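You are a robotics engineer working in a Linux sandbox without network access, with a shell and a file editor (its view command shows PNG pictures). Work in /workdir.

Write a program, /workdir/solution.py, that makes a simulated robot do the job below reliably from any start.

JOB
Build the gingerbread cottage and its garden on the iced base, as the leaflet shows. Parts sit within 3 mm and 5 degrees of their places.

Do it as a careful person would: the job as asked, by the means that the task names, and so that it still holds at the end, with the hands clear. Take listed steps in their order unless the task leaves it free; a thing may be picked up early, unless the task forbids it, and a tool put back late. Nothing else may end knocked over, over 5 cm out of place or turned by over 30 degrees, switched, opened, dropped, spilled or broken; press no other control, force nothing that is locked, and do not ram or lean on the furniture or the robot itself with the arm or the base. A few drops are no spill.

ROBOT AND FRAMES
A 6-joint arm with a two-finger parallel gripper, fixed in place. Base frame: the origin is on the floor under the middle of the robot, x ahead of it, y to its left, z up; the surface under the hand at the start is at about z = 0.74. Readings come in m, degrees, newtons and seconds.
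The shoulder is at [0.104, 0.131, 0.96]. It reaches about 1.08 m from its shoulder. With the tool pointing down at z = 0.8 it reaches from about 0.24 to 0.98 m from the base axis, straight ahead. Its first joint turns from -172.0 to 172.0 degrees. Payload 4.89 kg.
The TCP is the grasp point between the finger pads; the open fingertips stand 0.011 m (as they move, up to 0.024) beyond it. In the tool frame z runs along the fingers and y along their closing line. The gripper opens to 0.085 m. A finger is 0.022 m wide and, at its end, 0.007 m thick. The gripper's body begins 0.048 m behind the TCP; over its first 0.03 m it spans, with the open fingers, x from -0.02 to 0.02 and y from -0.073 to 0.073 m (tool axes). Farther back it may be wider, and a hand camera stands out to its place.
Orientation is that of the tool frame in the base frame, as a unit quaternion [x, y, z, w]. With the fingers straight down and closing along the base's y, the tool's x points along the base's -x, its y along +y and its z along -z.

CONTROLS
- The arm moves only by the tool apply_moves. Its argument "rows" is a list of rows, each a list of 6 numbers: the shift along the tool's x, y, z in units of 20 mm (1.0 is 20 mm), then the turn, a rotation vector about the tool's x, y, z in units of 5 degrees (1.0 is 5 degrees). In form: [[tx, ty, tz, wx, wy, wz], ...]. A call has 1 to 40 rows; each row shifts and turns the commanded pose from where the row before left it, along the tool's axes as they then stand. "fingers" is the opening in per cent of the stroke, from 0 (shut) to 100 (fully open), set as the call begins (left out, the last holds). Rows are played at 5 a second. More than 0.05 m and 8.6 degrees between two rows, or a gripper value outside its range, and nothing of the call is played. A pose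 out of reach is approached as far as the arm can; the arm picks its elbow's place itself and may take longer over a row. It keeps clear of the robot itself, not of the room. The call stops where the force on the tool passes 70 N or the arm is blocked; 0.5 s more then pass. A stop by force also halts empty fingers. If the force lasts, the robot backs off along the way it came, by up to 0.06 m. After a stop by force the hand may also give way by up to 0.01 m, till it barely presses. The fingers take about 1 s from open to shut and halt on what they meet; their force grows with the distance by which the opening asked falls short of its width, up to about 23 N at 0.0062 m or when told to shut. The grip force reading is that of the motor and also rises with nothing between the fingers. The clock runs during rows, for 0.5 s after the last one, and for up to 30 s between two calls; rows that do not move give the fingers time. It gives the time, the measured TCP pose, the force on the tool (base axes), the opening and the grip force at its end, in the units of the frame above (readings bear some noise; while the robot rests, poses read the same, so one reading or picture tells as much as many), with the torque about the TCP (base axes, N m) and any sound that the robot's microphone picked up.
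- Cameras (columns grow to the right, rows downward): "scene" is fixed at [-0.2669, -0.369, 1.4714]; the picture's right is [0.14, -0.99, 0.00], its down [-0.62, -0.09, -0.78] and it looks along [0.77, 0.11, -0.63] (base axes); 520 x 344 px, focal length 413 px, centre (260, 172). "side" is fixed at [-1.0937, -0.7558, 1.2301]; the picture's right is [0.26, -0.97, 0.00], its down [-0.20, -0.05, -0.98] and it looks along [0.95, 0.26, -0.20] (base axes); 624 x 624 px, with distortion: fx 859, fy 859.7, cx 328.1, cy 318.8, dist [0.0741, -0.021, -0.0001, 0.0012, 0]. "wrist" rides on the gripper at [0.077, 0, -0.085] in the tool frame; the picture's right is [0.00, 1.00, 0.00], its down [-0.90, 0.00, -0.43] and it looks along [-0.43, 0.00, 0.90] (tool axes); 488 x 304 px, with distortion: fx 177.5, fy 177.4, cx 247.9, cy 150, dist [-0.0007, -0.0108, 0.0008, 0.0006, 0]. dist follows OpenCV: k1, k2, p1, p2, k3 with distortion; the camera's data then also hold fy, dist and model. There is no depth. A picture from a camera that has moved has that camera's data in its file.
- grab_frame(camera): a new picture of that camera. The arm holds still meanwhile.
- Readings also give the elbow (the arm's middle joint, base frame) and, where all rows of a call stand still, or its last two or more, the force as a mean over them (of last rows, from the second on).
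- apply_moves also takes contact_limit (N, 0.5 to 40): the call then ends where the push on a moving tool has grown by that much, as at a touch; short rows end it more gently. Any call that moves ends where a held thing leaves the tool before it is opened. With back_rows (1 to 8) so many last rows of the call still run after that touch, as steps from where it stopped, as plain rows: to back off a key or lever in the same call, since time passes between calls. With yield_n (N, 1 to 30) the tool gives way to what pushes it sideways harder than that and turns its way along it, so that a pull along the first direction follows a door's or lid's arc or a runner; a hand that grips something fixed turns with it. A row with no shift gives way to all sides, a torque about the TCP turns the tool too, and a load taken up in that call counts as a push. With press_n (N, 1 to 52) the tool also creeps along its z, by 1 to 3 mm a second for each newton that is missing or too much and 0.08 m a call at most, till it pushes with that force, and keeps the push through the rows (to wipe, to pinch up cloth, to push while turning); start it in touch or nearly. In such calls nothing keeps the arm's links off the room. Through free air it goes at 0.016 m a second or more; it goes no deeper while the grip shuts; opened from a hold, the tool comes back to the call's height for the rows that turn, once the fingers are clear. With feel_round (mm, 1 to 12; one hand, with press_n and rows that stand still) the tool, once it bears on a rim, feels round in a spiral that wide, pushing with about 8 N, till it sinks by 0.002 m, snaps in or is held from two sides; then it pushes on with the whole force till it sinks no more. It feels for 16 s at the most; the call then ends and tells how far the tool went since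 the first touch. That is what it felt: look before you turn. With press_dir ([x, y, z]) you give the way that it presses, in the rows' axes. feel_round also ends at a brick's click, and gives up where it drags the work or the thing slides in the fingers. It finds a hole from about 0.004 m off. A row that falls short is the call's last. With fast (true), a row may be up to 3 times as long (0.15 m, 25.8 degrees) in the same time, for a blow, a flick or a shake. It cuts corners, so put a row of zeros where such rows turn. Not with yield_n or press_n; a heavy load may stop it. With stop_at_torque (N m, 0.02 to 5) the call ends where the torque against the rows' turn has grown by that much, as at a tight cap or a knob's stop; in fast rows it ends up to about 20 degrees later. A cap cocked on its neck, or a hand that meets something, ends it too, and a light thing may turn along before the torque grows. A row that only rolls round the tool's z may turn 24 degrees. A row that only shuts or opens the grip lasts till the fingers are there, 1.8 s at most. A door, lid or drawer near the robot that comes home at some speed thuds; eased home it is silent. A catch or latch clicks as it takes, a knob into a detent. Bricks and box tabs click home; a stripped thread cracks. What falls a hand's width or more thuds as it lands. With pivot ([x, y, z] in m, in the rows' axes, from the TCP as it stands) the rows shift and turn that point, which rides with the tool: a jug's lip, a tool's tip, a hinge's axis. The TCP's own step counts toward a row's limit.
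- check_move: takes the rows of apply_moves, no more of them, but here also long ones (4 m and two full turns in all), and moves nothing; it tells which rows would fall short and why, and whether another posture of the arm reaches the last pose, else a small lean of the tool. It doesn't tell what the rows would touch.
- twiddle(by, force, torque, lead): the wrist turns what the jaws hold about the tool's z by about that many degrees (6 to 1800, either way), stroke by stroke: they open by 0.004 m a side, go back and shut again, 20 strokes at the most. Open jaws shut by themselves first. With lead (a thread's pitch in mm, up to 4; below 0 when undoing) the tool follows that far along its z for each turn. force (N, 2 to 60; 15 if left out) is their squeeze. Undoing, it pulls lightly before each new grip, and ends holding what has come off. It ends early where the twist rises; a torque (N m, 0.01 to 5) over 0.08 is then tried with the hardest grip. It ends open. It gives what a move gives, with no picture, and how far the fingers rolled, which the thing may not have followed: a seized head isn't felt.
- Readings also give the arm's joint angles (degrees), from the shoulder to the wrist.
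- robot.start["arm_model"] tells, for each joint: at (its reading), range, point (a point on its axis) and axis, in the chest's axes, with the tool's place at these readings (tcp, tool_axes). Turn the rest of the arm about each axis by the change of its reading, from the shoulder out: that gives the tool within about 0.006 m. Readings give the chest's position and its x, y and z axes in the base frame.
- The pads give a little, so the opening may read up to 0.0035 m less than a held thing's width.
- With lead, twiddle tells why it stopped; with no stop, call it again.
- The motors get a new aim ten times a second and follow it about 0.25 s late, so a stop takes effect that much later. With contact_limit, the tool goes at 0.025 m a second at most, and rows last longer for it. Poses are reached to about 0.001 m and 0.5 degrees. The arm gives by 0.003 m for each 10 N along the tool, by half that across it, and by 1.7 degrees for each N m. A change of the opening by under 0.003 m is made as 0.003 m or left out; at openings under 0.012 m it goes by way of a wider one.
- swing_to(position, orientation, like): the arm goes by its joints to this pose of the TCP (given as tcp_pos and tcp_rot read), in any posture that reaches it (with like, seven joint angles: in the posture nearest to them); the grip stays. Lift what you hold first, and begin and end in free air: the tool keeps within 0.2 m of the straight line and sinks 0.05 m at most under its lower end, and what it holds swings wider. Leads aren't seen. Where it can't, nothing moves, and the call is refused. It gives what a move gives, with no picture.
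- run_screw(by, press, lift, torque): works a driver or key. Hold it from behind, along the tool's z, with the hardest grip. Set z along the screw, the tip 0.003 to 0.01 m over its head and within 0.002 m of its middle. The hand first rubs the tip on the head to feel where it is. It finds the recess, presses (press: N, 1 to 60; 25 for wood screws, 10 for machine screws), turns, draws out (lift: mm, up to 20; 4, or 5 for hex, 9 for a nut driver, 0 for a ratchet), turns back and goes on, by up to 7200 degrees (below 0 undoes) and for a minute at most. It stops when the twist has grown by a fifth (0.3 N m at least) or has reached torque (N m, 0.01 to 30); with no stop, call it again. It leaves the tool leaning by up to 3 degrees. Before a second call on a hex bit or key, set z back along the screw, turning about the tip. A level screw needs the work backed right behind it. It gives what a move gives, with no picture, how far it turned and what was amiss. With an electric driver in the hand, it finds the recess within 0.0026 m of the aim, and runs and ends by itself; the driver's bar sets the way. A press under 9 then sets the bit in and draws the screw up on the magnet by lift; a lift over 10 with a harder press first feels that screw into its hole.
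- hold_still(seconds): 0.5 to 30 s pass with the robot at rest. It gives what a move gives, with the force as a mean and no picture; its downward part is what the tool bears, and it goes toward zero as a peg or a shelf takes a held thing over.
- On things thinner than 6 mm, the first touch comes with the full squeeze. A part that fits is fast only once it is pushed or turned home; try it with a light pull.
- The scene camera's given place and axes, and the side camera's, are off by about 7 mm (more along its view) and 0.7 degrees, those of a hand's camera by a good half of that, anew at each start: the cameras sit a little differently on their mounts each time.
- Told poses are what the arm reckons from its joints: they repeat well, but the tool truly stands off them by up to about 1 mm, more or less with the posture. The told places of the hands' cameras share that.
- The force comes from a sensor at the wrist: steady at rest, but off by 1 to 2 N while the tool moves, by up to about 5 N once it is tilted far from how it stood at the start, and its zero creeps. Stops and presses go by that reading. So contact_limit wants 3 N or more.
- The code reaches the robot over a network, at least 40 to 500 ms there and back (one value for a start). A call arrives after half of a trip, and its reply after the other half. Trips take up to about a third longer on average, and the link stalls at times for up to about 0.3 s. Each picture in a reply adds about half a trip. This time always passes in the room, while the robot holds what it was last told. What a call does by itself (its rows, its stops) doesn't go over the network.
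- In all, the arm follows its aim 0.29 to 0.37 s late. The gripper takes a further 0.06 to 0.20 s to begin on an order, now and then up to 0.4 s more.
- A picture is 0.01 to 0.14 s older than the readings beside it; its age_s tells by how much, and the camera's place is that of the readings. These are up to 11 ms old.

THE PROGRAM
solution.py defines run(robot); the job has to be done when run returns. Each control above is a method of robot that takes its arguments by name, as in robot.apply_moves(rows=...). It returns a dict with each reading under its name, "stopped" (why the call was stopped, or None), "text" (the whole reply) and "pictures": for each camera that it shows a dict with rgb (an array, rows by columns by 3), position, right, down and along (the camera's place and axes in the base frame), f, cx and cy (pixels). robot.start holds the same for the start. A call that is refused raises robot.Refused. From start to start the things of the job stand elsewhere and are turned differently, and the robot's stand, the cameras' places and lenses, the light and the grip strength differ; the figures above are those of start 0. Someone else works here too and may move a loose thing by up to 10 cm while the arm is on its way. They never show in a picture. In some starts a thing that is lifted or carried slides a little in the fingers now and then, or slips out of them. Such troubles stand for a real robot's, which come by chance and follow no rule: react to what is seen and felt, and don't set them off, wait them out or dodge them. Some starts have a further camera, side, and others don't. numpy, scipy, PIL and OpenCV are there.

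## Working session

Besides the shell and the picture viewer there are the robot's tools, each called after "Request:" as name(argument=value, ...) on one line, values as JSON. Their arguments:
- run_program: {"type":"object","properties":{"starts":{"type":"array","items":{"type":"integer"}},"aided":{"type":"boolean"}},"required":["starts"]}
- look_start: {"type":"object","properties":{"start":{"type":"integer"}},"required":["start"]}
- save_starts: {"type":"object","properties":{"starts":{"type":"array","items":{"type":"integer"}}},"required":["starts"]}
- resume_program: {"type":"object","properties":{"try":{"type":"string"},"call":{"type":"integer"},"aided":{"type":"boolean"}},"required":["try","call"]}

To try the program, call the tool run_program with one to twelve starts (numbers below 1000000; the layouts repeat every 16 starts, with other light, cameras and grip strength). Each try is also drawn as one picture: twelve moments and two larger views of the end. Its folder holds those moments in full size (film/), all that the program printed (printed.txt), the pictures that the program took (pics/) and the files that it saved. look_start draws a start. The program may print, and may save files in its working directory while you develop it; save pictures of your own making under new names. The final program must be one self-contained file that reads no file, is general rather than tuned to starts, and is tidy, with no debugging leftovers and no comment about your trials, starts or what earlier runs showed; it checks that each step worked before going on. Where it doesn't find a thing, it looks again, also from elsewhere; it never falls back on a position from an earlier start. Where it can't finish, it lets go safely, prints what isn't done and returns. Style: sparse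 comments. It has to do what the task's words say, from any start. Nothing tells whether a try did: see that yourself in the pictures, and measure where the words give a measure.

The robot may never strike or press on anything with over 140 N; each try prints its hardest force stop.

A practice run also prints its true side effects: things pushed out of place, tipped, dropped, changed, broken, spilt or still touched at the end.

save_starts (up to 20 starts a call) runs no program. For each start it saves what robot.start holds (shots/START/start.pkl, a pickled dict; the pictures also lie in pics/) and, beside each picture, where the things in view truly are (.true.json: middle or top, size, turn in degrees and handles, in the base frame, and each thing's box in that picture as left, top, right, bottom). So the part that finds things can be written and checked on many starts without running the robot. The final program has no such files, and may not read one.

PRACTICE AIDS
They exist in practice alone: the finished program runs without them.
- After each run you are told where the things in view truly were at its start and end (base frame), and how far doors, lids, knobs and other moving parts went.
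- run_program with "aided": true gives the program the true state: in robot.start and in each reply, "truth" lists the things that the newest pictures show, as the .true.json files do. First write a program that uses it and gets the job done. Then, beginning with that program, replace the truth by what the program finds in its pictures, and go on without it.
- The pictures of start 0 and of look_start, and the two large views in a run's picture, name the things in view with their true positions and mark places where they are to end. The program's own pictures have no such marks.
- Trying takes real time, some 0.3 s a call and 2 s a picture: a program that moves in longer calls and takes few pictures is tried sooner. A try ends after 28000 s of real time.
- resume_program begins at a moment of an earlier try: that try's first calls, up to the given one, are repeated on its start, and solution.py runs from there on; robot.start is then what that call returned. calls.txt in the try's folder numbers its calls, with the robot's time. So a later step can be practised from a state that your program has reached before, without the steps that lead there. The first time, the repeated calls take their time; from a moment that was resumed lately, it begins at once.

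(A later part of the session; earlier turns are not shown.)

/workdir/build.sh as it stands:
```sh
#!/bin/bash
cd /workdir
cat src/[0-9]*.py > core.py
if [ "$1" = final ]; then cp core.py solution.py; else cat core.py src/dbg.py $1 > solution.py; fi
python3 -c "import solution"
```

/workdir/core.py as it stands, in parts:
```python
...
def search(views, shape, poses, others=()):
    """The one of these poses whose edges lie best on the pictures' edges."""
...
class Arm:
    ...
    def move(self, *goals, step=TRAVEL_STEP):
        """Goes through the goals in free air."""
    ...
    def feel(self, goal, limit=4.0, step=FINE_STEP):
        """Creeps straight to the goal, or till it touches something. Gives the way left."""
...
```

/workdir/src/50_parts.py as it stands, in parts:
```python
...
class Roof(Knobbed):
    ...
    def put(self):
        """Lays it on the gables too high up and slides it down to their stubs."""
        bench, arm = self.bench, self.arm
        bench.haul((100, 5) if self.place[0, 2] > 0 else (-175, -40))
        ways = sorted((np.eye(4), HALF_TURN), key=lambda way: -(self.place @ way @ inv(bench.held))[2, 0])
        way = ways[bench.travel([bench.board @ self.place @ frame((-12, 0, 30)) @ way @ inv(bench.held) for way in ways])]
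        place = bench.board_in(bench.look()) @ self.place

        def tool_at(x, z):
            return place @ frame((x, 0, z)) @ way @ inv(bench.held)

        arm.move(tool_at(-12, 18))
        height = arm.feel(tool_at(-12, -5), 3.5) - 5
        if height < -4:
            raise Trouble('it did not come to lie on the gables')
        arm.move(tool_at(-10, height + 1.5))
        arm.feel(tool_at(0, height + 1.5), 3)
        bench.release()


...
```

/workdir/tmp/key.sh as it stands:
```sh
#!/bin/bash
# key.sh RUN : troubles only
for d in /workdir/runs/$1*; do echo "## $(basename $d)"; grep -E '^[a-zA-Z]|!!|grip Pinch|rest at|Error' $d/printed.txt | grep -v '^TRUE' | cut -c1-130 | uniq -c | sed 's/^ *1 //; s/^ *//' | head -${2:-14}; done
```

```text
truly, at the start (base frame, m): gingerbread wall middle [0.704, 0.004, 0.783], turned -135.0 degrees; gingerbread wall middle [0.753, -0.046, 0.783], turned -135.0 degrees; door gable middle [0.803, -0.095, 0.809], turned -135.0 degrees; window gable middle [0.852, -0.145, 0.809], turned -135.0 degrees; gingerbread roof middle [0.288, -0.342, 0.763], turned -34.0 degrees; gingerbread roof middle [0.4, -0.456, 0.763], turned -45.0 degrees; striped candy stick middle [0.283, -0.502, 0.77], turned -135.0 degrees; notched tree biscuit middle [0.477, -0.513, 0.791], turned -135.0 degrees; pointed tree biscuit middle [0.407, -0.583, 0.802], turned -135.0 degrees; orange lollipop middle [0.505, -0.14, 0.754], turned -142.0 degrees
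truly, at the end (base frame, m): gingerbread wall middle [0.617, -0.232, 0.791], turned 135.0 degrees; gingerbread wall middle [0.557, -0.291, 0.791], turned 135.0 degrees; door gable middle [0.559, -0.233, 0.827], turned -135.0 degrees; window gable middle [0.616, -0.29, 0.827], turned -135.0 degrees; gingerbread roof middle [0.615, -0.236, 0.867], turned 45.0 degrees; gingerbread roof middle [0.561, -0.288, 0.867], turned -135.0 degrees; striped candy stick middle [0.587, -0.261, 0.892], turned -135.0 degrees; notched tree biscuit middle [0.483, -0.309, 0.799], turned -135.0 degrees; pointed tree biscuit middle [0.482, -0.309, 0.81], turned 134.0 degrees; orange lollipop middle [0.541, -0.374, 0.798], turned 120.0 degrees; iced cottage base middle [0.562, -0.279, 0.759], turned -135.0 degrees; grey biscuit board middle [0.562, -0.279, 0.755], turned -135.0 degrees; cottage leaflet middle [0.979, -0.349, 0.873], turned -130.0 degrees
                                                                                                                                                                                                                                                                                                                                                                                                                                                                                                                                                                                                                                                                                                                                                                                                                                                                                                                                                                                                                                                                                                                                                                                                                                                                                                                                                                                                                                                                                                         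                                                                                                                                                                                                                                                                                                                                                                                                                                                                                                                                                                                                                                                                                                                                                                                                                                                                                                                                                                                                                                                   
END t=596 cpu 22 views 71 not done: []

start 51: the program ran to its end; ended at 784 s after 328 calls; force stops 0; side effects: none; picture: runs/046_start51/film.png
truly, at the start (base frame, m): gingerbread wall middle [0.704, 0.004, 0.783], turned -135.0 degrees; gingerbread wall middle [0.753, -0.046, 0.783], turned -135.0 degrees; door gable middle [0.803, -0.095, 0.809], turned -135.0 degrees; window gable middle [0.852, -0.145, 0.809], turned -135.0 degrees; gingerbread roof middle [0.313, -0.363, 0.763], turned 57.0 degrees; gingerbread roof middle [0.4, -0.456, 0.763], turned -45.0 degrees; striped candy stick middle [0.283, -0.502, 0.77], turned -135.0 degrees; notched tree biscuit middle [0.477, -0.513, 0.791], turned -135.0 degrees; pointed tree biscuit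 middle [0.407, -0.583, 0.802], turned -135.0 degrees; orange lollipop middle [0.7, -0.189, 0.761], turned 168.0 degrees; iced cottage base middle [0.562, -0.279, 0.759], turned -135.0 degrees; grey biscuit board middle [0.562, -0.279, 0.755], turned -135.0 degrees
truly, at the end (base frame, m): gingerbread wall middle [0.617, -0.232, 0.791], turned 135.0 degrees; gingerbread wall middle [0.558, -0.291, 0.791], turned 135.0 degrees; door gable middle [0.56, -0.233, 0.827], turned -135.0 degrees; window gable middle [0.616, -0.29, 0.827], turned -135.0 degrees; gingerbread roof middle [0.615, -0.235, 0.867], turned -135.0 degrees; gingerbread roof middle [0.561, -0.288, 0.867], turned -135.0 degrees; striped candy stick middle [0.588, -0.261, 0.892], turned 45.0 degrees; notched tree biscuit middle [0.482, -0.309, 0.799], turned -135.0 degrees; pointed tree biscuit middle [0.482, -0.309, 0.81], turned 135.0 degrees; orange lollipop middle [0.54, -0.373, 0.798], turned 173.0 degrees; iced cottage base middle [0.562, -0.279, 0.759], turned -135.0 degrees; grey biscuit board middle [0.562, -0.279, 0.755], turned -135.0 degrees; cottage leaflet middle [0.937, -0.363, 0.873], turned -136.0 degrees
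                                                                                                                                                                                                                                                                                                                                                                                                                                                                                                                                                                                                                                                                                                                                                                                                                                                                                                                                                                                                                                                                                                                                                                                                                                                                                                                                                                                                                                                                                                                                                                                                                                                                                                                                                                                                                                                                                                                                                                                                                                                                                                                                                                                                                                                                                                                                                                                                                                                                                                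                                                            
END t=784 cpu 28 views 85 not done: []
```

```bash
cd /workdir; python3 tmp/ev.py 046; bash tmp/key.sh 046 30; for d in runs/046*; do echo $d $(grep -c '== straighten' $d/printed.txt); done; cat tmp/both.py tmp/drop.py
```

```text
046_start40 door 0.3 loll 0.7/0 notc 0.5 poin 0.5 roofL 0.6 roofR 1.0 stic 1.3 wallL 1.1 wallR 0.6 wind 0.9
046_start41 door 0.4 loll 1.0/0 notc 0.8 poin 0.4 roofL 1.2 roofR 0.6 stic 1.2 wallL 0.6 wallR 0.8 wind 0.9
046_start42 door 0.3 loll 1.0/0 notc 0.8 poin 0.7 roofL 1.4 roofR 0.1 stic 2.1 wallL 0.1 wallR 0.6 wind 0.5
046_start43 door 1.4 loll 1.3/0 notc 0.4 poin 0.4 roofL 1.7 roofR 1.5 stic 1.2 wallL 0.6 wallR 0.8 wind 1.9
046_start44 door 0.7 loll 1.0/0 notc 0.9 poin 0.3 roofL 1.1 roofR 0.5 stic 0.6 wallL 0.5 wallR 0.9 wind 0.9
046_start45 door 0.8 loll 1.2/0 notc 0.2 poin 0.2 roofL 1.7 roofR 0.6 stic 1.3 wallL 0.5 wallR 0.6 wind 0.9
046_start46 door 1.5 loll 0.5/1 notc 0.3 poin 0.3 roofL 0.9 roofR 0.6 stic 0.5 wallL 0.5 wallR 0.7 wind 0.9
046_start47 door 0.1 loll 0.5/0 notc 0.6 poin 0.6 roofL 1.4 roofR 0.3 stic 0.7 wallL 0.4 wallR 1.1 wind 0.6
046_start48 door 0.4 loll 0.7/0 notc 0.1 poin 0.1 roofL 0.5 roofR 0.7 stic 0.7 wallL 0.8 wallR 0.4 wind 0.8
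046_start49 door 0.4 loll 1.0/0 notc 0.9 poin 1.0 roofL 3.0 roofR 0.6 stic 0.6 wallL 0.6 wallR 0.9 wind 1.9
046_start50 door 0.5 loll 0.3/0 notc 1.0 poin 0.7 roofL 1.9 roofR 0.5 stic 0.8 wallL 0.4 wallR 0.3 wind 0.8
046_start51 door 1.4 loll 1.4/1 notc 0.7 poin 0.7 roofL 1.7 roofR 0.5 stic 1.3 wallL 0.4 wallR 0.8 wind 0.8
door [-0.4  0.2  0. ] [0.6 0.4 0. ]
loll [ 0.3 -0.  -0.3] [0.6 0.6 0. ]
notc [-0.4 -0.1  0. ] [0.4 0.4 0. ]
poin [ 0.  -0.2  0. ] [0.3 0.4 0. ]
roofL [-0.8  0.8 -0. ] [0.6 0.8 0. ]
roofR [-0.1  0.4 -0. ] [0.5 0.3 0. ]
stic [-0.3 -0.1 -0.5] [0.6 0.8 0. ]
wallL [0.  0.3 0. ] [0.5 0.2 0. ]
wallR [-0.3  0.2  0. ] [0.4 0.5 0. ]
wind [-0.4  0.8  0. ] [0.4 0.4 0. ]
## 046_start40
The cottage and its garden are built.
END t=656 cpu 23 views 80 not done: []
## 046_start41
!! t=329.5 ['stopped in row 27: the held thing left the tool; the commanded pose is now the measured one']
right roof: it slipped out of the fingers
The cottage and its garden are built.
END t=647 cpu 31 views 80 not done: []
## 046_start42
!! t=437.3 ['stopped in row 5: the held thing left the tool; the commanded pose is now the measured one']
candy stick: it slipped out of the fingers
!! t=496.6 ['stopped in row 6: the held thing left the tool; the commanded pose is now the measured one']
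candy stick: it slipped out of the fingers
The cottage and its garden are built.
END t=873 cpu 31 views 92 not done: []
## 046_start43
The cottage and its garden are built.
END t=613 cpu 28 views 74 not done: []
## 046_start44
The cottage and its garden are built.
END t=579 cpu 22 views 78 not done: []
## 046_start45
The cottage and its garden are built.
END t=575 cpu 23 views 75 not done: []
## 046_start46
rest at [212.8, -9.7, 14.4] [68.7, 71.4, -67.0]
The cottage and its garden are built.
END t=682 cpu 23 views 80 not done: []
## 046_start47
rest at [-180.0, 75.0, 0.0] [-0.0, -0.0, -90.0]
rest at [-182.0, -24.2, 14.3] [59.6, 64.7, -69.2]
The cottage and its garden are built.
END t=642 cpu 39 views 83 not done: []
## 046_start48
right roof: it is no longer there
rest at [-177.5, 95.3, 14.4] [69.0, 71.2, -67.3]
rest at [-180.0, 49.7, 14.3] [61.8, 61.8, -73.5]
The cottage and its garden are built.
END t=670 cpu 33 views 87 not done: []
## 046_start49
The cottage and its garden are built.
END t=735 cpu 23 views 99 not done: []
## 046_start50
The cottage and its garden are built.
END t=596 cpu 22 views 71 not done: []
## 046_start51
!! t=430.2 ['stopped in row 8: the held thing left the tool; the commanded pose is now the measured one']
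candy stick: it slipped out of the fingers
The cottage and its garden are built.
END t=784 cpu 28 views 85 not done: []
runs/046_start40 2
runs/046_start41 0
runs/046_start42 2
runs/046_start43 1
runs/046_start44 0
runs/046_start45 1
runs/046_start46 1
runs/046_start47 0
runs/046_start48 1
runs/046_start49 2
runs/046_start50 0
runs/046_start51 2
_PLAIN=1; _WHO=['door gable','right wall','notched tree','window gable','pointed tree']; _CYCLES=10

_WHO = _WHO if '_WHO' in globals() else ['door gable']
_CYCLES = _CYCLES if '_CYCLES' in globals() else 4
_sd = Bench.set_down
def _sd2(self, pose):
    goal = pose @ inv(self.held)
    self.arm.move(raised(goal, 15), step=8)
    self.arm.feel(raised(goal, -8), 3)
    self.look()
    self.release()
if '_PLAIN' not in globals(): Bench.set_down = _sd2
def _tell(b, part):
    ts = [t for t in _truth[0] or [] if part.name.split()[-1] in t['name']]
    if ts:
        t = min(ts, key=lambda t: np.linalg.norm(np.array(t['centre']) * 1000 - carry(part.pose, part.middle)))
        p = inv(b.board) @ part.pose
        print('FOUND', part.name, np.round(carry(p, part.middle), 1), 'tilt %.0f' % angle(p[:3, 2], UP), 'TRUE', np.round(carry(inv(b.board), np.array(t['centre']) * 1000), 1), t['tilt'])
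def _run(robot):
    rng = np.random.default_rng(int(robot.start['pictures']['scene']['rgb'].sum()))
    b = Bench(robot); arm = b.arm
    b.survey(); b.parts = kit(b); take_stock(b)
    for cycle in range(_CYCLES):
        part = [p for p in b.parts if p.name == _WHO[cycle % len(_WHO)]][0]
        for n in range(7):
            try:
                if b.load is not part:
                    if part.pose is None or not part.confirm(): part.hunt()
                    _tell(b, part)
                    part.fetch()
                if b.grip in part.top_grips: break
                part.stand_up()
            except Trouble as t:
                print('Trouble', t)
                if isinstance(t, Slipped): b.lose_load()
                b.back_off()
        else:
            print('GAVE UP'); return
        print('CYCLE', cycle, part.name, 'steps', n, 't=%.0f' % arm.reply['clock'])
        try:
            pose = b.bring_to_rest([np.eye(4)])
            if cycle == _CYCLES - 1 and len(_WHO) == 1:
                return b.set_down(pose)
            lean = 20 * rng.choice((-1, 1))
            for yaw in rng.uniform(-90, 90, 20):
                goal = raised(pose, 6) @ yawed((0, 0, 0), yaw) @ frame(turn=(lean, 0, 0)) @ frame((0, 0, 0)) @ inv(b.held)
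                goal = frame(((pose - goal @ b.held @ frame(part.middle))[:3, 3] + 0.0) * (1, 1, 0)) @ goal
                plan = b.plan(goal)
                if plan: break
            arm.move(*plan, step=14)
            b.release(); part.forget()
        except Trouble as t:
            print('Trouble', t)
            if isinstance(t, Slipped): b.lose_load()
            b.back_off()

_DROP = {'left': None, 'done': set()}
_rng = None
_KEYS = _DROP_KEYS if '_DROP_KEYS' in globals() else ('wall', 'gable', 'roof', 'stick', 'tree', 'lollipop')
_play = Arm.play
def _dplay(self, poses, **options):
    b = _job[0]
    if self.holding and b.load.name not in _DROP['done'] and any(k in b.load.name for k in _KEYS) and not options:
        if _DROP['left'] is None: _DROP['left'] = int(_rng.integers(6, 42))
        k = _DROP['left']
        if k < len(poses):
            _DROP['done'].add(b.load.name); _DROP['left'] = None
            if k and not _play(self, poses[:k]): return False
            self.holding = False; w0 = b.grip.width - (0.5 if b.load.fragile else 3)
            _play(self, poses[k:k + 3], fingers=float((self.opening + 5) / 0.87))
            print('DROPPED', b.load.name, 'at', np.round(carry(inv(b.board) @ self.tool @ b.held, b.load.middle)))
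            self.fingers(w0)
            raise Slipped('dev drop')
        _DROP['left'] -= len(poses)
    return _play(self, poses, **options)
Arm.play = _dplay
_hunt = Part.hunt
def _dh(self):
    _hunt(self)
    b = self.bench
    p = inv(b.board) @ self.pose
    print('FOUND', self.name, np.round(carry(p, self.middle), 1), 'tilt %.0f' % angle(p[:3, 2], UP), 'normal %.0f' % angle(p[:3, 1], UP))
    ts = [t for t in _truth[0] or [] if self.name.split()[-1] in t['name'] or (self.name.split()[-1] == 'tree' and self.name in t['name'])]
    if ts:
        t = min(ts, key=lambda t: np.linalg.norm(np.array(t['centre']) * 1000 - self.pose[:3, 3]))
        print('TRUE ', t['name'], np.round(carry(inv(b.board), np.array(t['centre']) * 1000), 1), 'tilt', t['tilt'])
Part.hunt = _dh
_run0 = _run
def _run(robot):
    global _rng
    _rng = np.random.default_rng(int(robot.start['pictures']['scene']['rgb'].sum()))
    _run0(robot)
```

```bash
cd /workdir; diff <(cat src/[0-9]*.py src/dbg.py) solution.py && echo same; awk '/== confirm left roof/{f=1} f' runs/046_start49/printed.txt | head -90 | cut -c1-190; cat tmp/ev2.py
```

```text
same
== confirm left roof t=325 cpu 12 call 167
== confirm left roof t=325 cpu 12 call 167
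  fit#31 ROOF v[58, 59] 0.83 by [0.2, -0.1, 0.1] [0.0, 0.0, -0.7] at [244.6, -133.8, 0.1] [0.0, -0.0, -71.2]
== fetch left roof t=334 cpu 13 call 171
  grip Grip w 18 [0.0, 0.0, 32.0] [-180.0, 0.0, 0.0] tilt 0
  fit#32 ROOF v[60] 0.94 by [0.2, -0.3, 0.4] [-0.0, -0.0, -0.0] at [244.5, -134.1, 0.5] [-0.0, -0.0, -71.2]
  feel left 0.00 [-0.4  0.1  0.2]  [0.6 0.  0.4] w 38.7 g 0.1
  grasped w 18.0 g 17.1 held [0.4, 0.1, 31.9] [179.9, -0.3, 0.1]
== put left roof t=347 cpu 13 call 178
  landed off 1.92 mm 0.17 deg
  T v61 true-est [-9.6  0.1 10. ] tilt 45
  fit#33 BASE_TOP v[61] 0.96 by [0.8, 0.3, 0.2] [0.0, 0.0, 0.0] at [0.8, 0.3, 0.2] [0.0, 0.0, 0.0]
  feel left 4.16 [ 0.1 -1.7 -4.1] stop [0.8 1.1 0.8] w 18.0 g 17.5
  feel left 0.00 [-0.4 -1.  -0.4]  [ 0.2  0.2 -0.7] w 18.0 g 17.4
== confirm left roof t=372 cpu 13 call 187
  fit#34 ROOF v[62] 0.77 by [0.1, 0.5, 0.0] [-0.0, -0.0, -0.1] at [-57.5, 6.5, 108.5] [-68.8, -0.0, 166.2]
== confirm right roof t=378 cpu 14 call 189
== confirm right roof t=378 cpu 14 call 189
  fit#35 ROOF v[63, 64] 0.85 by [-0.1, 0.2, 0.1] [0.0, -0.1, -0.1] at [238.4, 35.7, 0.1] [0.1, -0.0, 81.9]
== fetch right roof t=386 cpu 14 call 193
  grip Grip w 18 [0.0, 0.0, 32.0] [0.0, 180.0, 0.0] tilt 0
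  fit#36 ROOF v[65] 1.00 by [-0.0, 0.5, 0.4] [0.0, 0.2, 0.0] at [237.9, 35.8, 0.6] [-0.0, 0.1, 81.9]
  feel left 0.00 [-0.8 -0.1  0.2]  [ 0.  -0.1  0. ] w 39.1 g 0.1
  grasped w 18.0 g 15.6 held [0.8, 0.3, 31.7] [-0.0, -179.9, 0.5]
== put right roof t=400 cpu 14 call 200
  T v66 true-est [8.9 0.5 9.2] tilt 45
  fit#37 BASE_TOP v[66] 0.00 by [0.0, 0.0, 0.0] [0.0, 0.0, 0.0] at [0.0, 0.0, 0.0] [0.0, 0.0, 0.0]
  feel left 5.16 [ 0.8  0.4 -5.2] stop [-0.1 -0.7 -0.2] w 18.3 g 16.1
  feel left 0.00 [ 0.6 -0.2 -0.9]  [-0.6 -0.9  0.1] w 18.3 g 15.3
== confirm right roof t=422 cpu 14 call 209
  fit#38 ROOF v[67] 0.50 by [-0.4, -0.6, 0.0] [0.0, -0.0, 0.1] at [-2.1, 5.4, 108.1] [0.0, 45.0, 0.1]
  fit#39 ROOF v[67, 68] 0.71 by [0.4, -0.6, 0.1] [0.0, -0.1, 0.1] at [-0.8, 5.4, 106.9] [0.0, 44.9, 0.0]
== confirm candy stick t=432 cpu 15 call 213
  fit#40 STICK v[69] 0.85 by [-0.3, -0.6, -0.2] [0.1, -0.0, -0.0] at [355.7, -38.6, 19.8] [0.1, -0.0, -0.0]
== fetch candy stick t=438 cpu 16 call 215
  grip Grip w 12 [0.0, 0.0, 20.5] [-127.3, 127.3, 0.0] tilt 0
  fit#41 STICK v[69, 70] 0.78 by [-0.4, -0.0, 0.7] [-0.1, 0.0, -0.2] at [355.3, -38.7, 20.5] [-0.0, 0.0, -0.3]
  feel left 0.00 [0.4 0.  0.2]  [0.5 0.3 0.3] w 31.9 g 0.0
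  grasped w 12.1 g 19.1 held [-0.5, -0.0, 20.4] [-127.1, 127.4, 0.1]
== put candy stick t=449 cpu 16 call 221
  T v71 true-est [ 0.4 -0.1  1. ] tilt 3
  fit#42 STICK v[71] 0.73 by [-0.2, -0.2, 0.3] [0.5, 0.0, -0.2] at [-29.9, 4.2, 164.0] [0.5, 0.0, -0.0]
  fit#43 BASE_TOP v[71] 0.98 by [0.0, 0.0, -0.1] [0.0, 0.0, -0.0] at [0.0, 0.0, -0.1] [0.0, 0.0, -0.0]
  feel left 2.59 [ 0.4 -0.6 -2.6] stop [-0.1  0.2  0.3] w 12.1 g 19.2
== confirm candy stick t=467 cpu 16 call 228
  fit#44 STICK v[72] 0.87 by [0.1, -0.5, -0.2] [0.1, 0.0, -0.1] at [-30.1, 5.2, 142.8] [0.3, -0.2, -0.1]
== confirm notched tree t=469 cpu 16 call 230
  fit#45 NOTCHED_TREE v[73] 0.68 by [1.0, -0.1, -0.1] [-0.1, -0.0, -0.2] at [225.0, 104.9, -0.1] [-0.8, -0.0, -0.2]
== fetch notched tree t=475 cpu 16 call 232
  grip Clasp w 7 [0.0, 0.0, 72.0] [-180.0, 0.0, 0.0] tilt 1
  fit#46 NOTCHED_TREE v[73, 74] 0.71 by [-0.1, 0.1, -0.2] [0.0, -0.0, -0.1] at [224.9, 105.0, -0.3] [-0.8, -0.0, -0.2]
  feel left 0.00 [ 0.3  0.3 -0.8]  [ 0.1  0.1 -0.2] w 23.6 g 0.1
  grasped w 6.8 g 2.9 held [-0.7, -0.0, 72.9] [179.7, -0.1, 0.4]
== put notched tree t=492 cpu 17 call 242
  feel left 0.94 [ 0.8 -0.3 -0.9] stop [0.2 0.3 0.4] w 6.8 g 3.4
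  touch-down: held [-0.7, 0.0, 72.4] [180.0, -0.0, -0.0]
  T v75 true-est [-0.4  0.1  0.5] tilt 0
  fit#47 NOTCHED_TREE v[75] 0.64 by [-0.0, 0.3, 0.0] [-0.1, 0.0, 0.1] at [88.5, -4.8, 34.2] [-0.1, -0.0, 0.3]
  fit#48 BASE_TOP v[75] 1.00 by [-0.2, 0.4, -0.1] [0.0, 0.0, 0.0] at [-0.2, 0.4, -0.1] [0.0, 0.0, 0.0]
  feel left 0.00 [ 0.2 -0.3 -0.1]  [ 0.2 -0.1  0. ] w 6.8 g 2.5
  feel left 2.53 [ 0.4 -0.  -2.5] stop [ 0.4  0.2 -0.1] w 6.8 g 3.0
== confirm notched tree t=515 cpu 17 call 252
  fit#49 NOTCHED_TREE v[76] 0.63 by [-0.4, 0.4, -2.6] [-0.2, -0.7, -1.4] at [76.7, -33.8, 5.3] [-0.0, -0.6, -1.5]
  fit#50 NOTCHED_TREE v[76, 77] 0.60 by [0.0, -0.6, -1.9] [-0.4, -0.2, -0.8] at [78.1, -34.9, 6.1] [-0.1, -0.1, -0.9]
== confirm pointed tree t=522 cpu 17 call 256
  fit#51 POINTED_TREE v[78] 0.66 by [0.3, 0.1, -0.0] [0.1, 0.0, 0.1] at [324.3, 105.1, -0.0] [-0.6, 0.0, 0.1]
== fetch pointed tree t=527 cpu 18 call 258
  grip Clasp w 7 [0.0, 0.0, 107.5] [-180.0, 0.0, 0.0] tilt 1
  fit#52 POINTED_TREE v[78, 79] 0.71 by [0.0, 0.3, -0.1] [0.2, -0.0, 0.2] at [324.4, 105.5, -0.1] [-0.4, 0.0, 0.2]
  feel left 0.00 [ 0.  -0.6 -0.2]  [0.5 0.6 0. ] w 22.0 g 0.0
  grasped w 6.8 g 3.7 held [-0.3, 1.0, 107.6] [179.8, -0.1, 0.3]
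== put pointed tree t=546 cpu 18 call 269
  feel left 1.49 [-0.7  0.2 -1.5] stop [0.3 0.3 0.8] w 6.8 g 3.6
  touch-down: held [-0.3, 0.0, 107.6] [180.0, -0.0, -0.0]
  T v80 true-est [-1.  -0.3  0.5] tilt 0
  fit#53 POINTED_TREE v[80] 0.77 by [0.0, -0.2, 0.0] [-0.1, 0.0, -0.1] at [99.6, 18.8, 106.2] [0.2, -0.1, -89.9]
  fit#54 BASE_TOP v[80] 0.85 by [-0.1, 0.6, -0.0] [0.0, 0.0, 0.0] at [-0.1, 0.6, -0.0] [0.0, 0.0, 0.0]
  feel left 2.23 [-0.   0.  -2.2] stop [0.1 0.  0.5] w 6.8 g 3.7
== confirm pointed tree t=574 cpu 18 call 277
  fit#55 POINTED_TREE v[81] 0.76 by [-0.7, -0.1, -0.6] [0.4, 0.2, -0.2] at [78.1, -33.5, 7.1] [0.7, -0.2, -90.1]
== confirm lollipop t=576 cpu 18 call 279
== confirm lollipop t=576 cpu 18 call 279
  fit#56 BALL v[82, 83] 0.95 by [-0.1, -0.7, -0.3] [0.0, 0.0, 0.0] at [-43.8, 137.9, 15.8] [0.0, 0.0, 135.3]
  fit#57 LOLLIPOP v[82, 83] 0.79 by [0.0, 0.1, -0.1] [-1.1, -0.2, 0.0] at [-43.9, 138.0, 15.8] [-4.5, 77.7, 5.2]
== fetch lollipop t=587 cpu 19 call 283
  grip Grip w 28.5 [-12.0, 1.6, 10.3] [11.5, 137.2, -2.5] tilt 36
  fit#58 BALL v[84] 0.96 by [-0.1, 0.4, -0.0] [-0.0, -0.0, 0.0] at [-44.0, 138.3, 15.9] [-4.5, 77.7, 5.2]
  feel left 0.00 [ 0.4 -0.3  0.4]  [-0.7 -0.4  0.2] w 42.8 g 0.0
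  grasped w 28.5 g 11.0 held [-2.3, 0.3, 15.6] [-11.3, -137.0, 2.8]
== put lollipop t=604 cpu 20 call 290
import sys,glob,pickle,numpy as np
sys.path.insert(0,'/workdir/tmp'); from ev import *
for d in sorted(sum([glob.glob('/workdir/runs/%s*'%a) for a in sys.argv[1:]],[])):
    L=pickle.load(open(d+'/log.pkl','rb')); last={}
    for ts in L['truth'][-8:]:
        if ts and any('iced' in t['name'] for t in ts): last.update(ev(ts)); base=[t for t in ts if 'iced' in t['name']][0]['centre']
    if 'roofL' not in last: continue
    b=np.array([snap(base[0]*1000,526.8),snap(base[1]*1000,-314.6)]); B=L['fits'][-1][6]
    e=R@(B[:2,3]-b); yaw=np.degrees(np.arctan2(B[1,0],B[0,0]))+135
    print(d.split('/')[-1],'board err (%.1f %.1f) yaw %.2f |'%(*e,yaw),' '.join('%s (%4.1f %4.1f)'%(k,*last[k][0][:2]) for k in ('wallL','wallR','door','wind','roofL','roofR','stic','notc') if k in last))
```

```bash
cd /workdir && python3 tmp/ev2.py 045 046; grep -n "ROOF" runs/046_start49/printed.txt | tail -12 | cut -c1-190
```

```text
045_start30 board err (-0.5 -0.6) yaw -0.36 | wallL ( 0.2  0.8) wallR ( 0.4  0.1) door (-0.1  0.5) wind ( 0.6  0.4) roofL (-0.2  0.8) roofR ( 0.1 -0.6) stic (-0.8 -0.6) notc ( 0.1 -0.2)
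045_start31 board err (0.6 0.1) yaw -0.56 | wallL ( 0.2  0.3) wallR ( 0.4 -0.4) door (-0.1 -0.0) wind (-0.1  0.6) roofL (-0.2  1.7) roofR ( 0.8 -0.4) stic (-0.1 -0.4) notc ( 0.1  0.7)
045_start32 board err (0.3 0.4) yaw 0.28 | wallL ( 0.7  0.4) wallR ( 0.2  0.4) door ( 0.4  0.1) wind ( 0.4  0.7) roofL ( 0.3 -1.0) roofR ( 0.6  0.4) stic ( 0.4  1.1) notc (-0.1  0.1)
045_start33 board err (0.5 0.1) yaw -0.22 | wallL (-0.1  0.6) wallR ( 0.1 -0.1) door (-1.1 -0.4) wind (-1.1  0.2) roofL (-0.5  2.0) roofR (-0.9 -0.1) stic (-0.4 -0.1) notc (-0.2 -0.4)
045_start34 board err (-0.4 0.2) yaw 0.05 | wallL (-0.2  0.4) wallR (-0.7  0.4) door (-1.2  0.8) wind (-1.2  1.4) roofL (-1.4 -0.3) roofR (-0.3  0.4) stic (-1.2  0.4) notc (-0.3 -0.6)
045_start35 board err (-0.1 0.0) yaw -0.09 | wallL (-0.2  0.4) wallR (-0.7  0.4) door (-1.2  0.8) wind (-0.5  0.7) roofL (-0.6  0.4) roofR (-0.3  0.4) stic (-1.9 -0.3) notc (-1.0  0.1)
045_start36 board err (0.4 -0.2) yaw 0.08 | wallL (-0.2 -0.1) wallR (-0.0  0.6) door ( 0.9 -0.4) wind ( 0.2  0.9) roofL ( 0.1  0.6) roofR ( 0.4  0.6) stic (-0.5  0.6) notc ( 0.4 -0.4)
045_start37 board err (0.6 0.7) yaw 0.16 | wallL ( 0.2  0.8) wallR ( 0.4  0.1) door ( 1.4  0.5) wind ( 1.4  1.1) roofL ( 0.5  1.5) roofR ( 0.8  1.5) stic ( 1.4  0.1) notc (-0.6  0.5)
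045_start38 board err (0.7 -0.1) yaw -0.09 | wallL ( 0.9  0.6) wallR ( 1.1 -0.1) door ( 0.6  0.3) wind ( 1.4  0.2) roofL ( 0.5  0.6) roofR ( 0.8  0.6) stic ( 1.4  0.6) notc ( 0.1  0.3)
045_start39 board err (0.3 0.1) yaw -0.12 | wallL ( 0.0  0.2) wallR (-0.5  0.2) door (-0.3 -0.1) wind (-0.3  0.5) roofL (-1.1  0.9) roofR (-0.1  0.2) stic (-1.7 -0.5) notc (-0.8 -0.1)
046_start40 board err (0.7 0.3) yaw -0.07 | wallL ( 1.1 -0.1) wallR ( 0.6 -0.1) door ( 0.1  0.3) wind ( 0.1  0.9) roofL (-0.0  0.6) roofR ( 1.0 -0.1) stic ( 0.9 -0.8) notc ( 0.3 -0.4)
046_start41 board err (0.5 -0.0) yaw -0.12 | wallL ( 0.0  0.6) wallR (-0.5  0.6) door (-0.3  0.3) wind (-0.3  0.9) roofL (-1.1 -0.1) roofR (-0.1  0.6) stic (-1.0  0.6) notc (-0.8  0.3)
046_start42 board err (-0.8 -0.3) yaw -0.26 | wallL ( 0.0  0.1) wallR (-0.5  0.1) door (-0.3 -0.2) wind (-0.3  0.4) roofL (-1.1  0.8) roofR (-0.1  0.1) stic (-0.3 -2.0) notc (-0.8 -0.2)
046_start43 board err (0.0 0.1) yaw 0.07 | wallL ( 0.0  0.6) wallR (-0.5  0.6) door (-1.0  1.0) wind (-1.0  1.6) roofL (-1.1  1.3) roofR (-0.8  1.3) stic (-1.0  0.6) notc (-0.1 -0.4)
046_start44 board err (0.4 0.2) yaw 0.05 | wallL (-0.3  0.4) wallR (-0.8  0.4) door ( 0.1 -0.6) wind (-0.6  0.7) roofL (-0.0  1.1) roofR (-0.4  0.4) stic ( 0.1  0.4) notc (-0.4  0.8)
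046_start45 board err (0.1 -0.1) yaw 0.06 | wallL (-0.5  0.2) wallR (-0.3 -0.5) door (-0.8 -0.1) wind (-0.8  0.5) roofL (-1.6 -0.5) roofR (-0.6  0.2) stic (-0.8  0.9) notc ( 0.1 -0.1)
046_start46 board err (0.0 -0.0) yaw -0.15 | wallL (-0.5  0.1) wallR (-0.3 -0.6) door (-1.5  0.5) wind (-0.8  0.4) roofL (-0.9  0.1) roofR (-0.6  0.1) stic (-0.1  0.1) notc ( 0.1 -0.2)
046_start47 board err (0.6 0.6) yaw 0.11 | wallL ( 0.2  0.3) wallR ( 0.4  1.0) door (-0.1 -0.0) wind (-0.1  0.6) roofL (-0.9  1.0) roofR ( 0.1  0.3) stic (-0.1 -0.4) notc (-0.6 -0.0)
046_start48 board err (0.3 0.4) yaw -0.09 | wallL ( 0.7  0.4) wallR ( 0.2  0.4) door ( 0.4  0.1) wind ( 0.4  0.7) roofL ( 0.3  0.4) roofR ( 0.6  0.4) stic ( 0.4 -0.3) notc (-0.1  0.1)
046_start49 board err (0.3 0.4) yaw -0.26 | wallL (-0.1  0.6) wallR (-0.6  0.6) door (-0.4  0.3) wind (-1.1  1.6) roofL (-1.2  2.7) roofR (-0.2  0.6) stic (-0.4 -0.1) notc (-0.9  0.3)
046_start50 board err (-0.6 0.0) yaw -0.34 | wallL (-0.2  0.4) wallR (-0.0 -0.3) door (-0.5  0.1) wind (-0.5  0.7) roofL (-0.6  1.8) roofR (-0.3  0.4) stic (-0.5 -0.3) notc (-1.0  0.1)
046_start51 board err (-0.2 0.6) yaw 0.03 | wallL (-0.2  0.4) wallR (-0.7  0.4) door (-1.2  0.8) wind (-0.5  0.7) roofL (-1.4  1.1) roofR (-0.3  0.4) stic (-1.2  0.4) notc (-0.3 -0.6)
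10:  fit#7 ROOF v[12, 13] 0.83 by [-0.1, -0.1, 0.1] [0.1, 0.0, 0.0] at [244.2, -133.9, 0.1] [0.1, -0.0, -71.5]
12:  fit#8 ROOF v[16, 17] 0.89 by [0.0, 0.2, 0.1] [0.1, -0.0, 0.1] at [238.2, 36.2, 0.1] [0.1, 0.0, 82.1]
84:  fit#31 ROOF v[58, 59] 0.83 by [0.2, -0.1, 0.1] [0.0, 0.0, -0.7] at [244.6, -133.8, 0.1] [0.0, -0.0, -71.2]
87:  fit#32 ROOF v[60] 0.94 by [0.2, -0.3, 0.4] [-0.0, -0.0, -0.0] at [244.5, -134.1, 0.5] [-0.0, -0.0, -71.2]
97:  fit#34 ROOF v[62] 0.77 by [0.1, 0.5, 0.0] [-0.0, -0.0, -0.1] at [-57.5, 6.5, 108.5] [-68.8, -0.0, 166.2]
100:  fit#35 ROOF v[63, 64] 0.85 by [-0.1, 0.2, 0.1] [0.0, -0.1, -0.1] at [238.4, 35.7, 0.1] [0.1, -0.0, 81.9]
103:  fit#36 ROOF v[65] 1.00 by [-0.0, 0.5, 0.4] [0.0, 0.2, 0.0] at [237.9, 35.8, 0.6] [-0.0, 0.1, 81.9]
112:  fit#38 ROOF v[67] 0.50 by [-0.4, -0.6, 0.0] [0.0, -0.0, 0.1] at [-2.1, 5.4, 108.1] [0.0, 45.0, 0.1]
113:  fit#39 ROOF v[67, 68] 0.71 by [0.4, -0.6, 0.1] [0.0, -0.1, 0.1] at [-0.8, 5.4, 106.9] [0.0, 44.9, 0.0]
189:  fit#65 ROOF v[94] 0.94 by [-0.0, 0.4, 0.1] [-0.0, -0.0, -0.2] at [-59.6, 6.6, 106.5] [-68.7, -0.2, 166.1]
191:  fit#66 ROOF v[95] 0.92 by [-0.1, 0.2, 0.0] [0.1, 0.0, -0.0] at [-1.9, 5.2, 107.9] [0.0, 45.0, -0.1]
```

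```bash
cd /workdir && cat > tmp/roofy.py <<'E'
import sys,glob,pickle,re,numpy as np
sys.path.insert(0,'/workdir/tmp'); sys.path.insert(0,'/workdir'); from ev import ev
rows={'left':[],'right':[]}
for d in sorted(sum([glob.glob('/workdir/runs/%s*'%a) for a in sys.argv[1:]],[])):
    L=pickle.load(open(d+'/log.pkl','rb')); last={}
    for ts in L['truth'][-8:]:
        if ts and any('iced' in t['name'] for t in ts): last.update(ev(ts))
    txt=open(d+'/printed.txt').read()
    for side,key in (('left','roofL'),('right','roofR')):
        blk=txt.split('== put %s roof'%side)[-1]
        put=blk.split('==')[0]
        f=[[float(x) for x in m.split()] for m in re.findall(r'feel left \S+ \[([^\]]*)\]',put)]
        bt=re.search(r'BASE_TOP v\S+ (\S+) by \[([^\]]*)\]',put)
        held=re.findall(r'grasped .* held \[([^\]]*)\] \[([^\]]*)\]',txt.split('== put %s roof'%side)[-2])[-1]
        seen=re.findall(r'ROOF v\[[^\]]*\] \S+ by .* at \[([^\]]*)\]',blk.split('== confirm')[1])[-1]
        r=[last[key][0][1],float(seen.split(',')[1])-5,f[0][1],f[1][1],float(bt[2].split(',')[1]),float(held[0].split(',')[1])]
        rows[side].append(r)
        if side=='left': print(d[-11:],side,np.round(r,1),bt[1],held[1])
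for s,r in rows.items():
    r=np.array(r); print(s,'true seen touch slide board held'); print(np.round(r.mean(0),2),np.round(r.std(0),2),np.round(np.corrcoef(r.T)[0],2))
E
python3 tmp/roofy.py 045 046
```

```text
045_start30 left [ 0.8  0.3 -1.2 -0.6  0.1  0.3] 0.96 -0.4, -179.9, -0.1
045_start31 left [ 1.7  0.5 -0.4 -0.2  0.3  0.3] 0.96 -0.2, -179.6, 0.3
045_start32 left [-1.  -0.5  0.6  0.4 -0.2 -0.5] 0.98 0.0, 179.9, -0.4
045_start33 left [ 2.   1.4 -1.3 -1.1 -0.   0.7] 0.97 179.9, 0.1, -0.1
045_start34 left [-0.3 -0.7  0.2  0.3 -0.1 -0.1] 0.95 180.0, -0.3, -0.0
045_start35 left [ 0.4  0.2 -0.4 -0.1  0.2 -0.3] 0.95 -0.3, -179.9, -0.0
045_start36 left [ 0.6 -0.3 -0.   0.1 -0.2  0.1] 0.93 0.4, 179.5, -0.2
045_start37 left [ 1.5  0.7 -0.9 -0.4 -0.1  0.5] 0.96 -179.9, -0.0, 0.2
045_start38 left [ 0.6 -0.1  0.1 -0.1  0.2 -0.1] 0.95 0.0, 179.8, -0.1
045_start39 left [ 0.9  0.3  0.3 -0.1  0.2  0.2] 0.96 179.8, 0.2, 0.0
046_start40 left [ 0.6 -0.3 -0.2 -0.1 -0.2 -0.2] 0.95 -179.9, -0.2, -0.1
046_start41 left [-0.1 -0.9 -0.5  0.1 -0.6  0.4] 0.95 179.7, 0.1, 0.3
046_start42 left [ 0.8 -0.3  0.7  0.4  0.3 -0.1] 0.98 180.0, -0.1, 0.5
046_start43 left [ 1.3  0.6 -1.   0.3  0.3  0.1] 0.99 0.2, -179.9, -0.0
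046_start44 left [ 1.1  0.6 -0.9 -0.4 -0.2  0.1] 0.95 179.8, 0.3, 0.5
046_start45 left [-0.5 -0.8  0.9  0.6 -0.1 -0.1] 0.99 0.5, 179.9, 0.5
046_start46 left [ 0.1 -0.2  0.1  0.2  0.3 -0. ] 0.95 179.9, 0.0, -0.2
046_start47 left [ 1.   1.  -1.1 -0.3 -0.2 -0.2] 0.97 179.9, 0.2, -0.0
046_start48 left [ 0.4 -0.2  0.5  0.7 -0.3  0.2] 0.96 -0.1, -179.9, -0.1
046_start49 left [ 2.7  1.5 -1.7 -1.   0.3  0.1] 0.96 179.9, -0.3, 0.1
046_start50 left [ 1.8  0.7 -0.3 -0.4  0.5  0.1] 0.95 179.9, -0.0, 0.1
046_start51 left [ 1.1  0.5 -0.5 -0.2  0.  -0.5] 0.96 0.4, 179.8, -0.2
left true seen touch slide board held
[ 0.78  0.18 -0.32 -0.09  0.02  0.05] [0.85 0.66 0.7  0.45 0.26 0.29] [ 1.    0.89 -0.72 -0.77  0.48  0.47]
right true seen touch slide board held
[ 0.33  0.11  0.07  0.03  0.   -0.08] [0.46 0.38 0.36 0.35 0.   0.35] [1.   0.64 0.34 0.58  nan 0.12]
numpy/lib/_function_base_impl.py:3065: RuntimeWarning: invalid value encountered in divide
  c /= stddev[:, None]
numpy/lib/_function_base_impl.py:3066: RuntimeWarning: invalid value encountered in divide
  c /= stddev[None, :]
```

```bash
cd /workdir && cp -r src tmp/src_046 && python3 - <<'E'
p='src/50_parts.py'
s=open(p).read()
old='''        arm.move(tool_at(-10, height + 1.5))
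        arm.feel(tool_at(0, height + 1.5), 3)
'''
new='''        for x in (-11, -8, -5):
            arm.move(tool_at(x, height + 1.5))
        arm.feel(tool_at(0, height + 1.5), 3)
'''
assert old in s
open(p,'w').write(s.replace(old,new))
E
./build.sh tmp/drop.py
```

```text
(no output)
```

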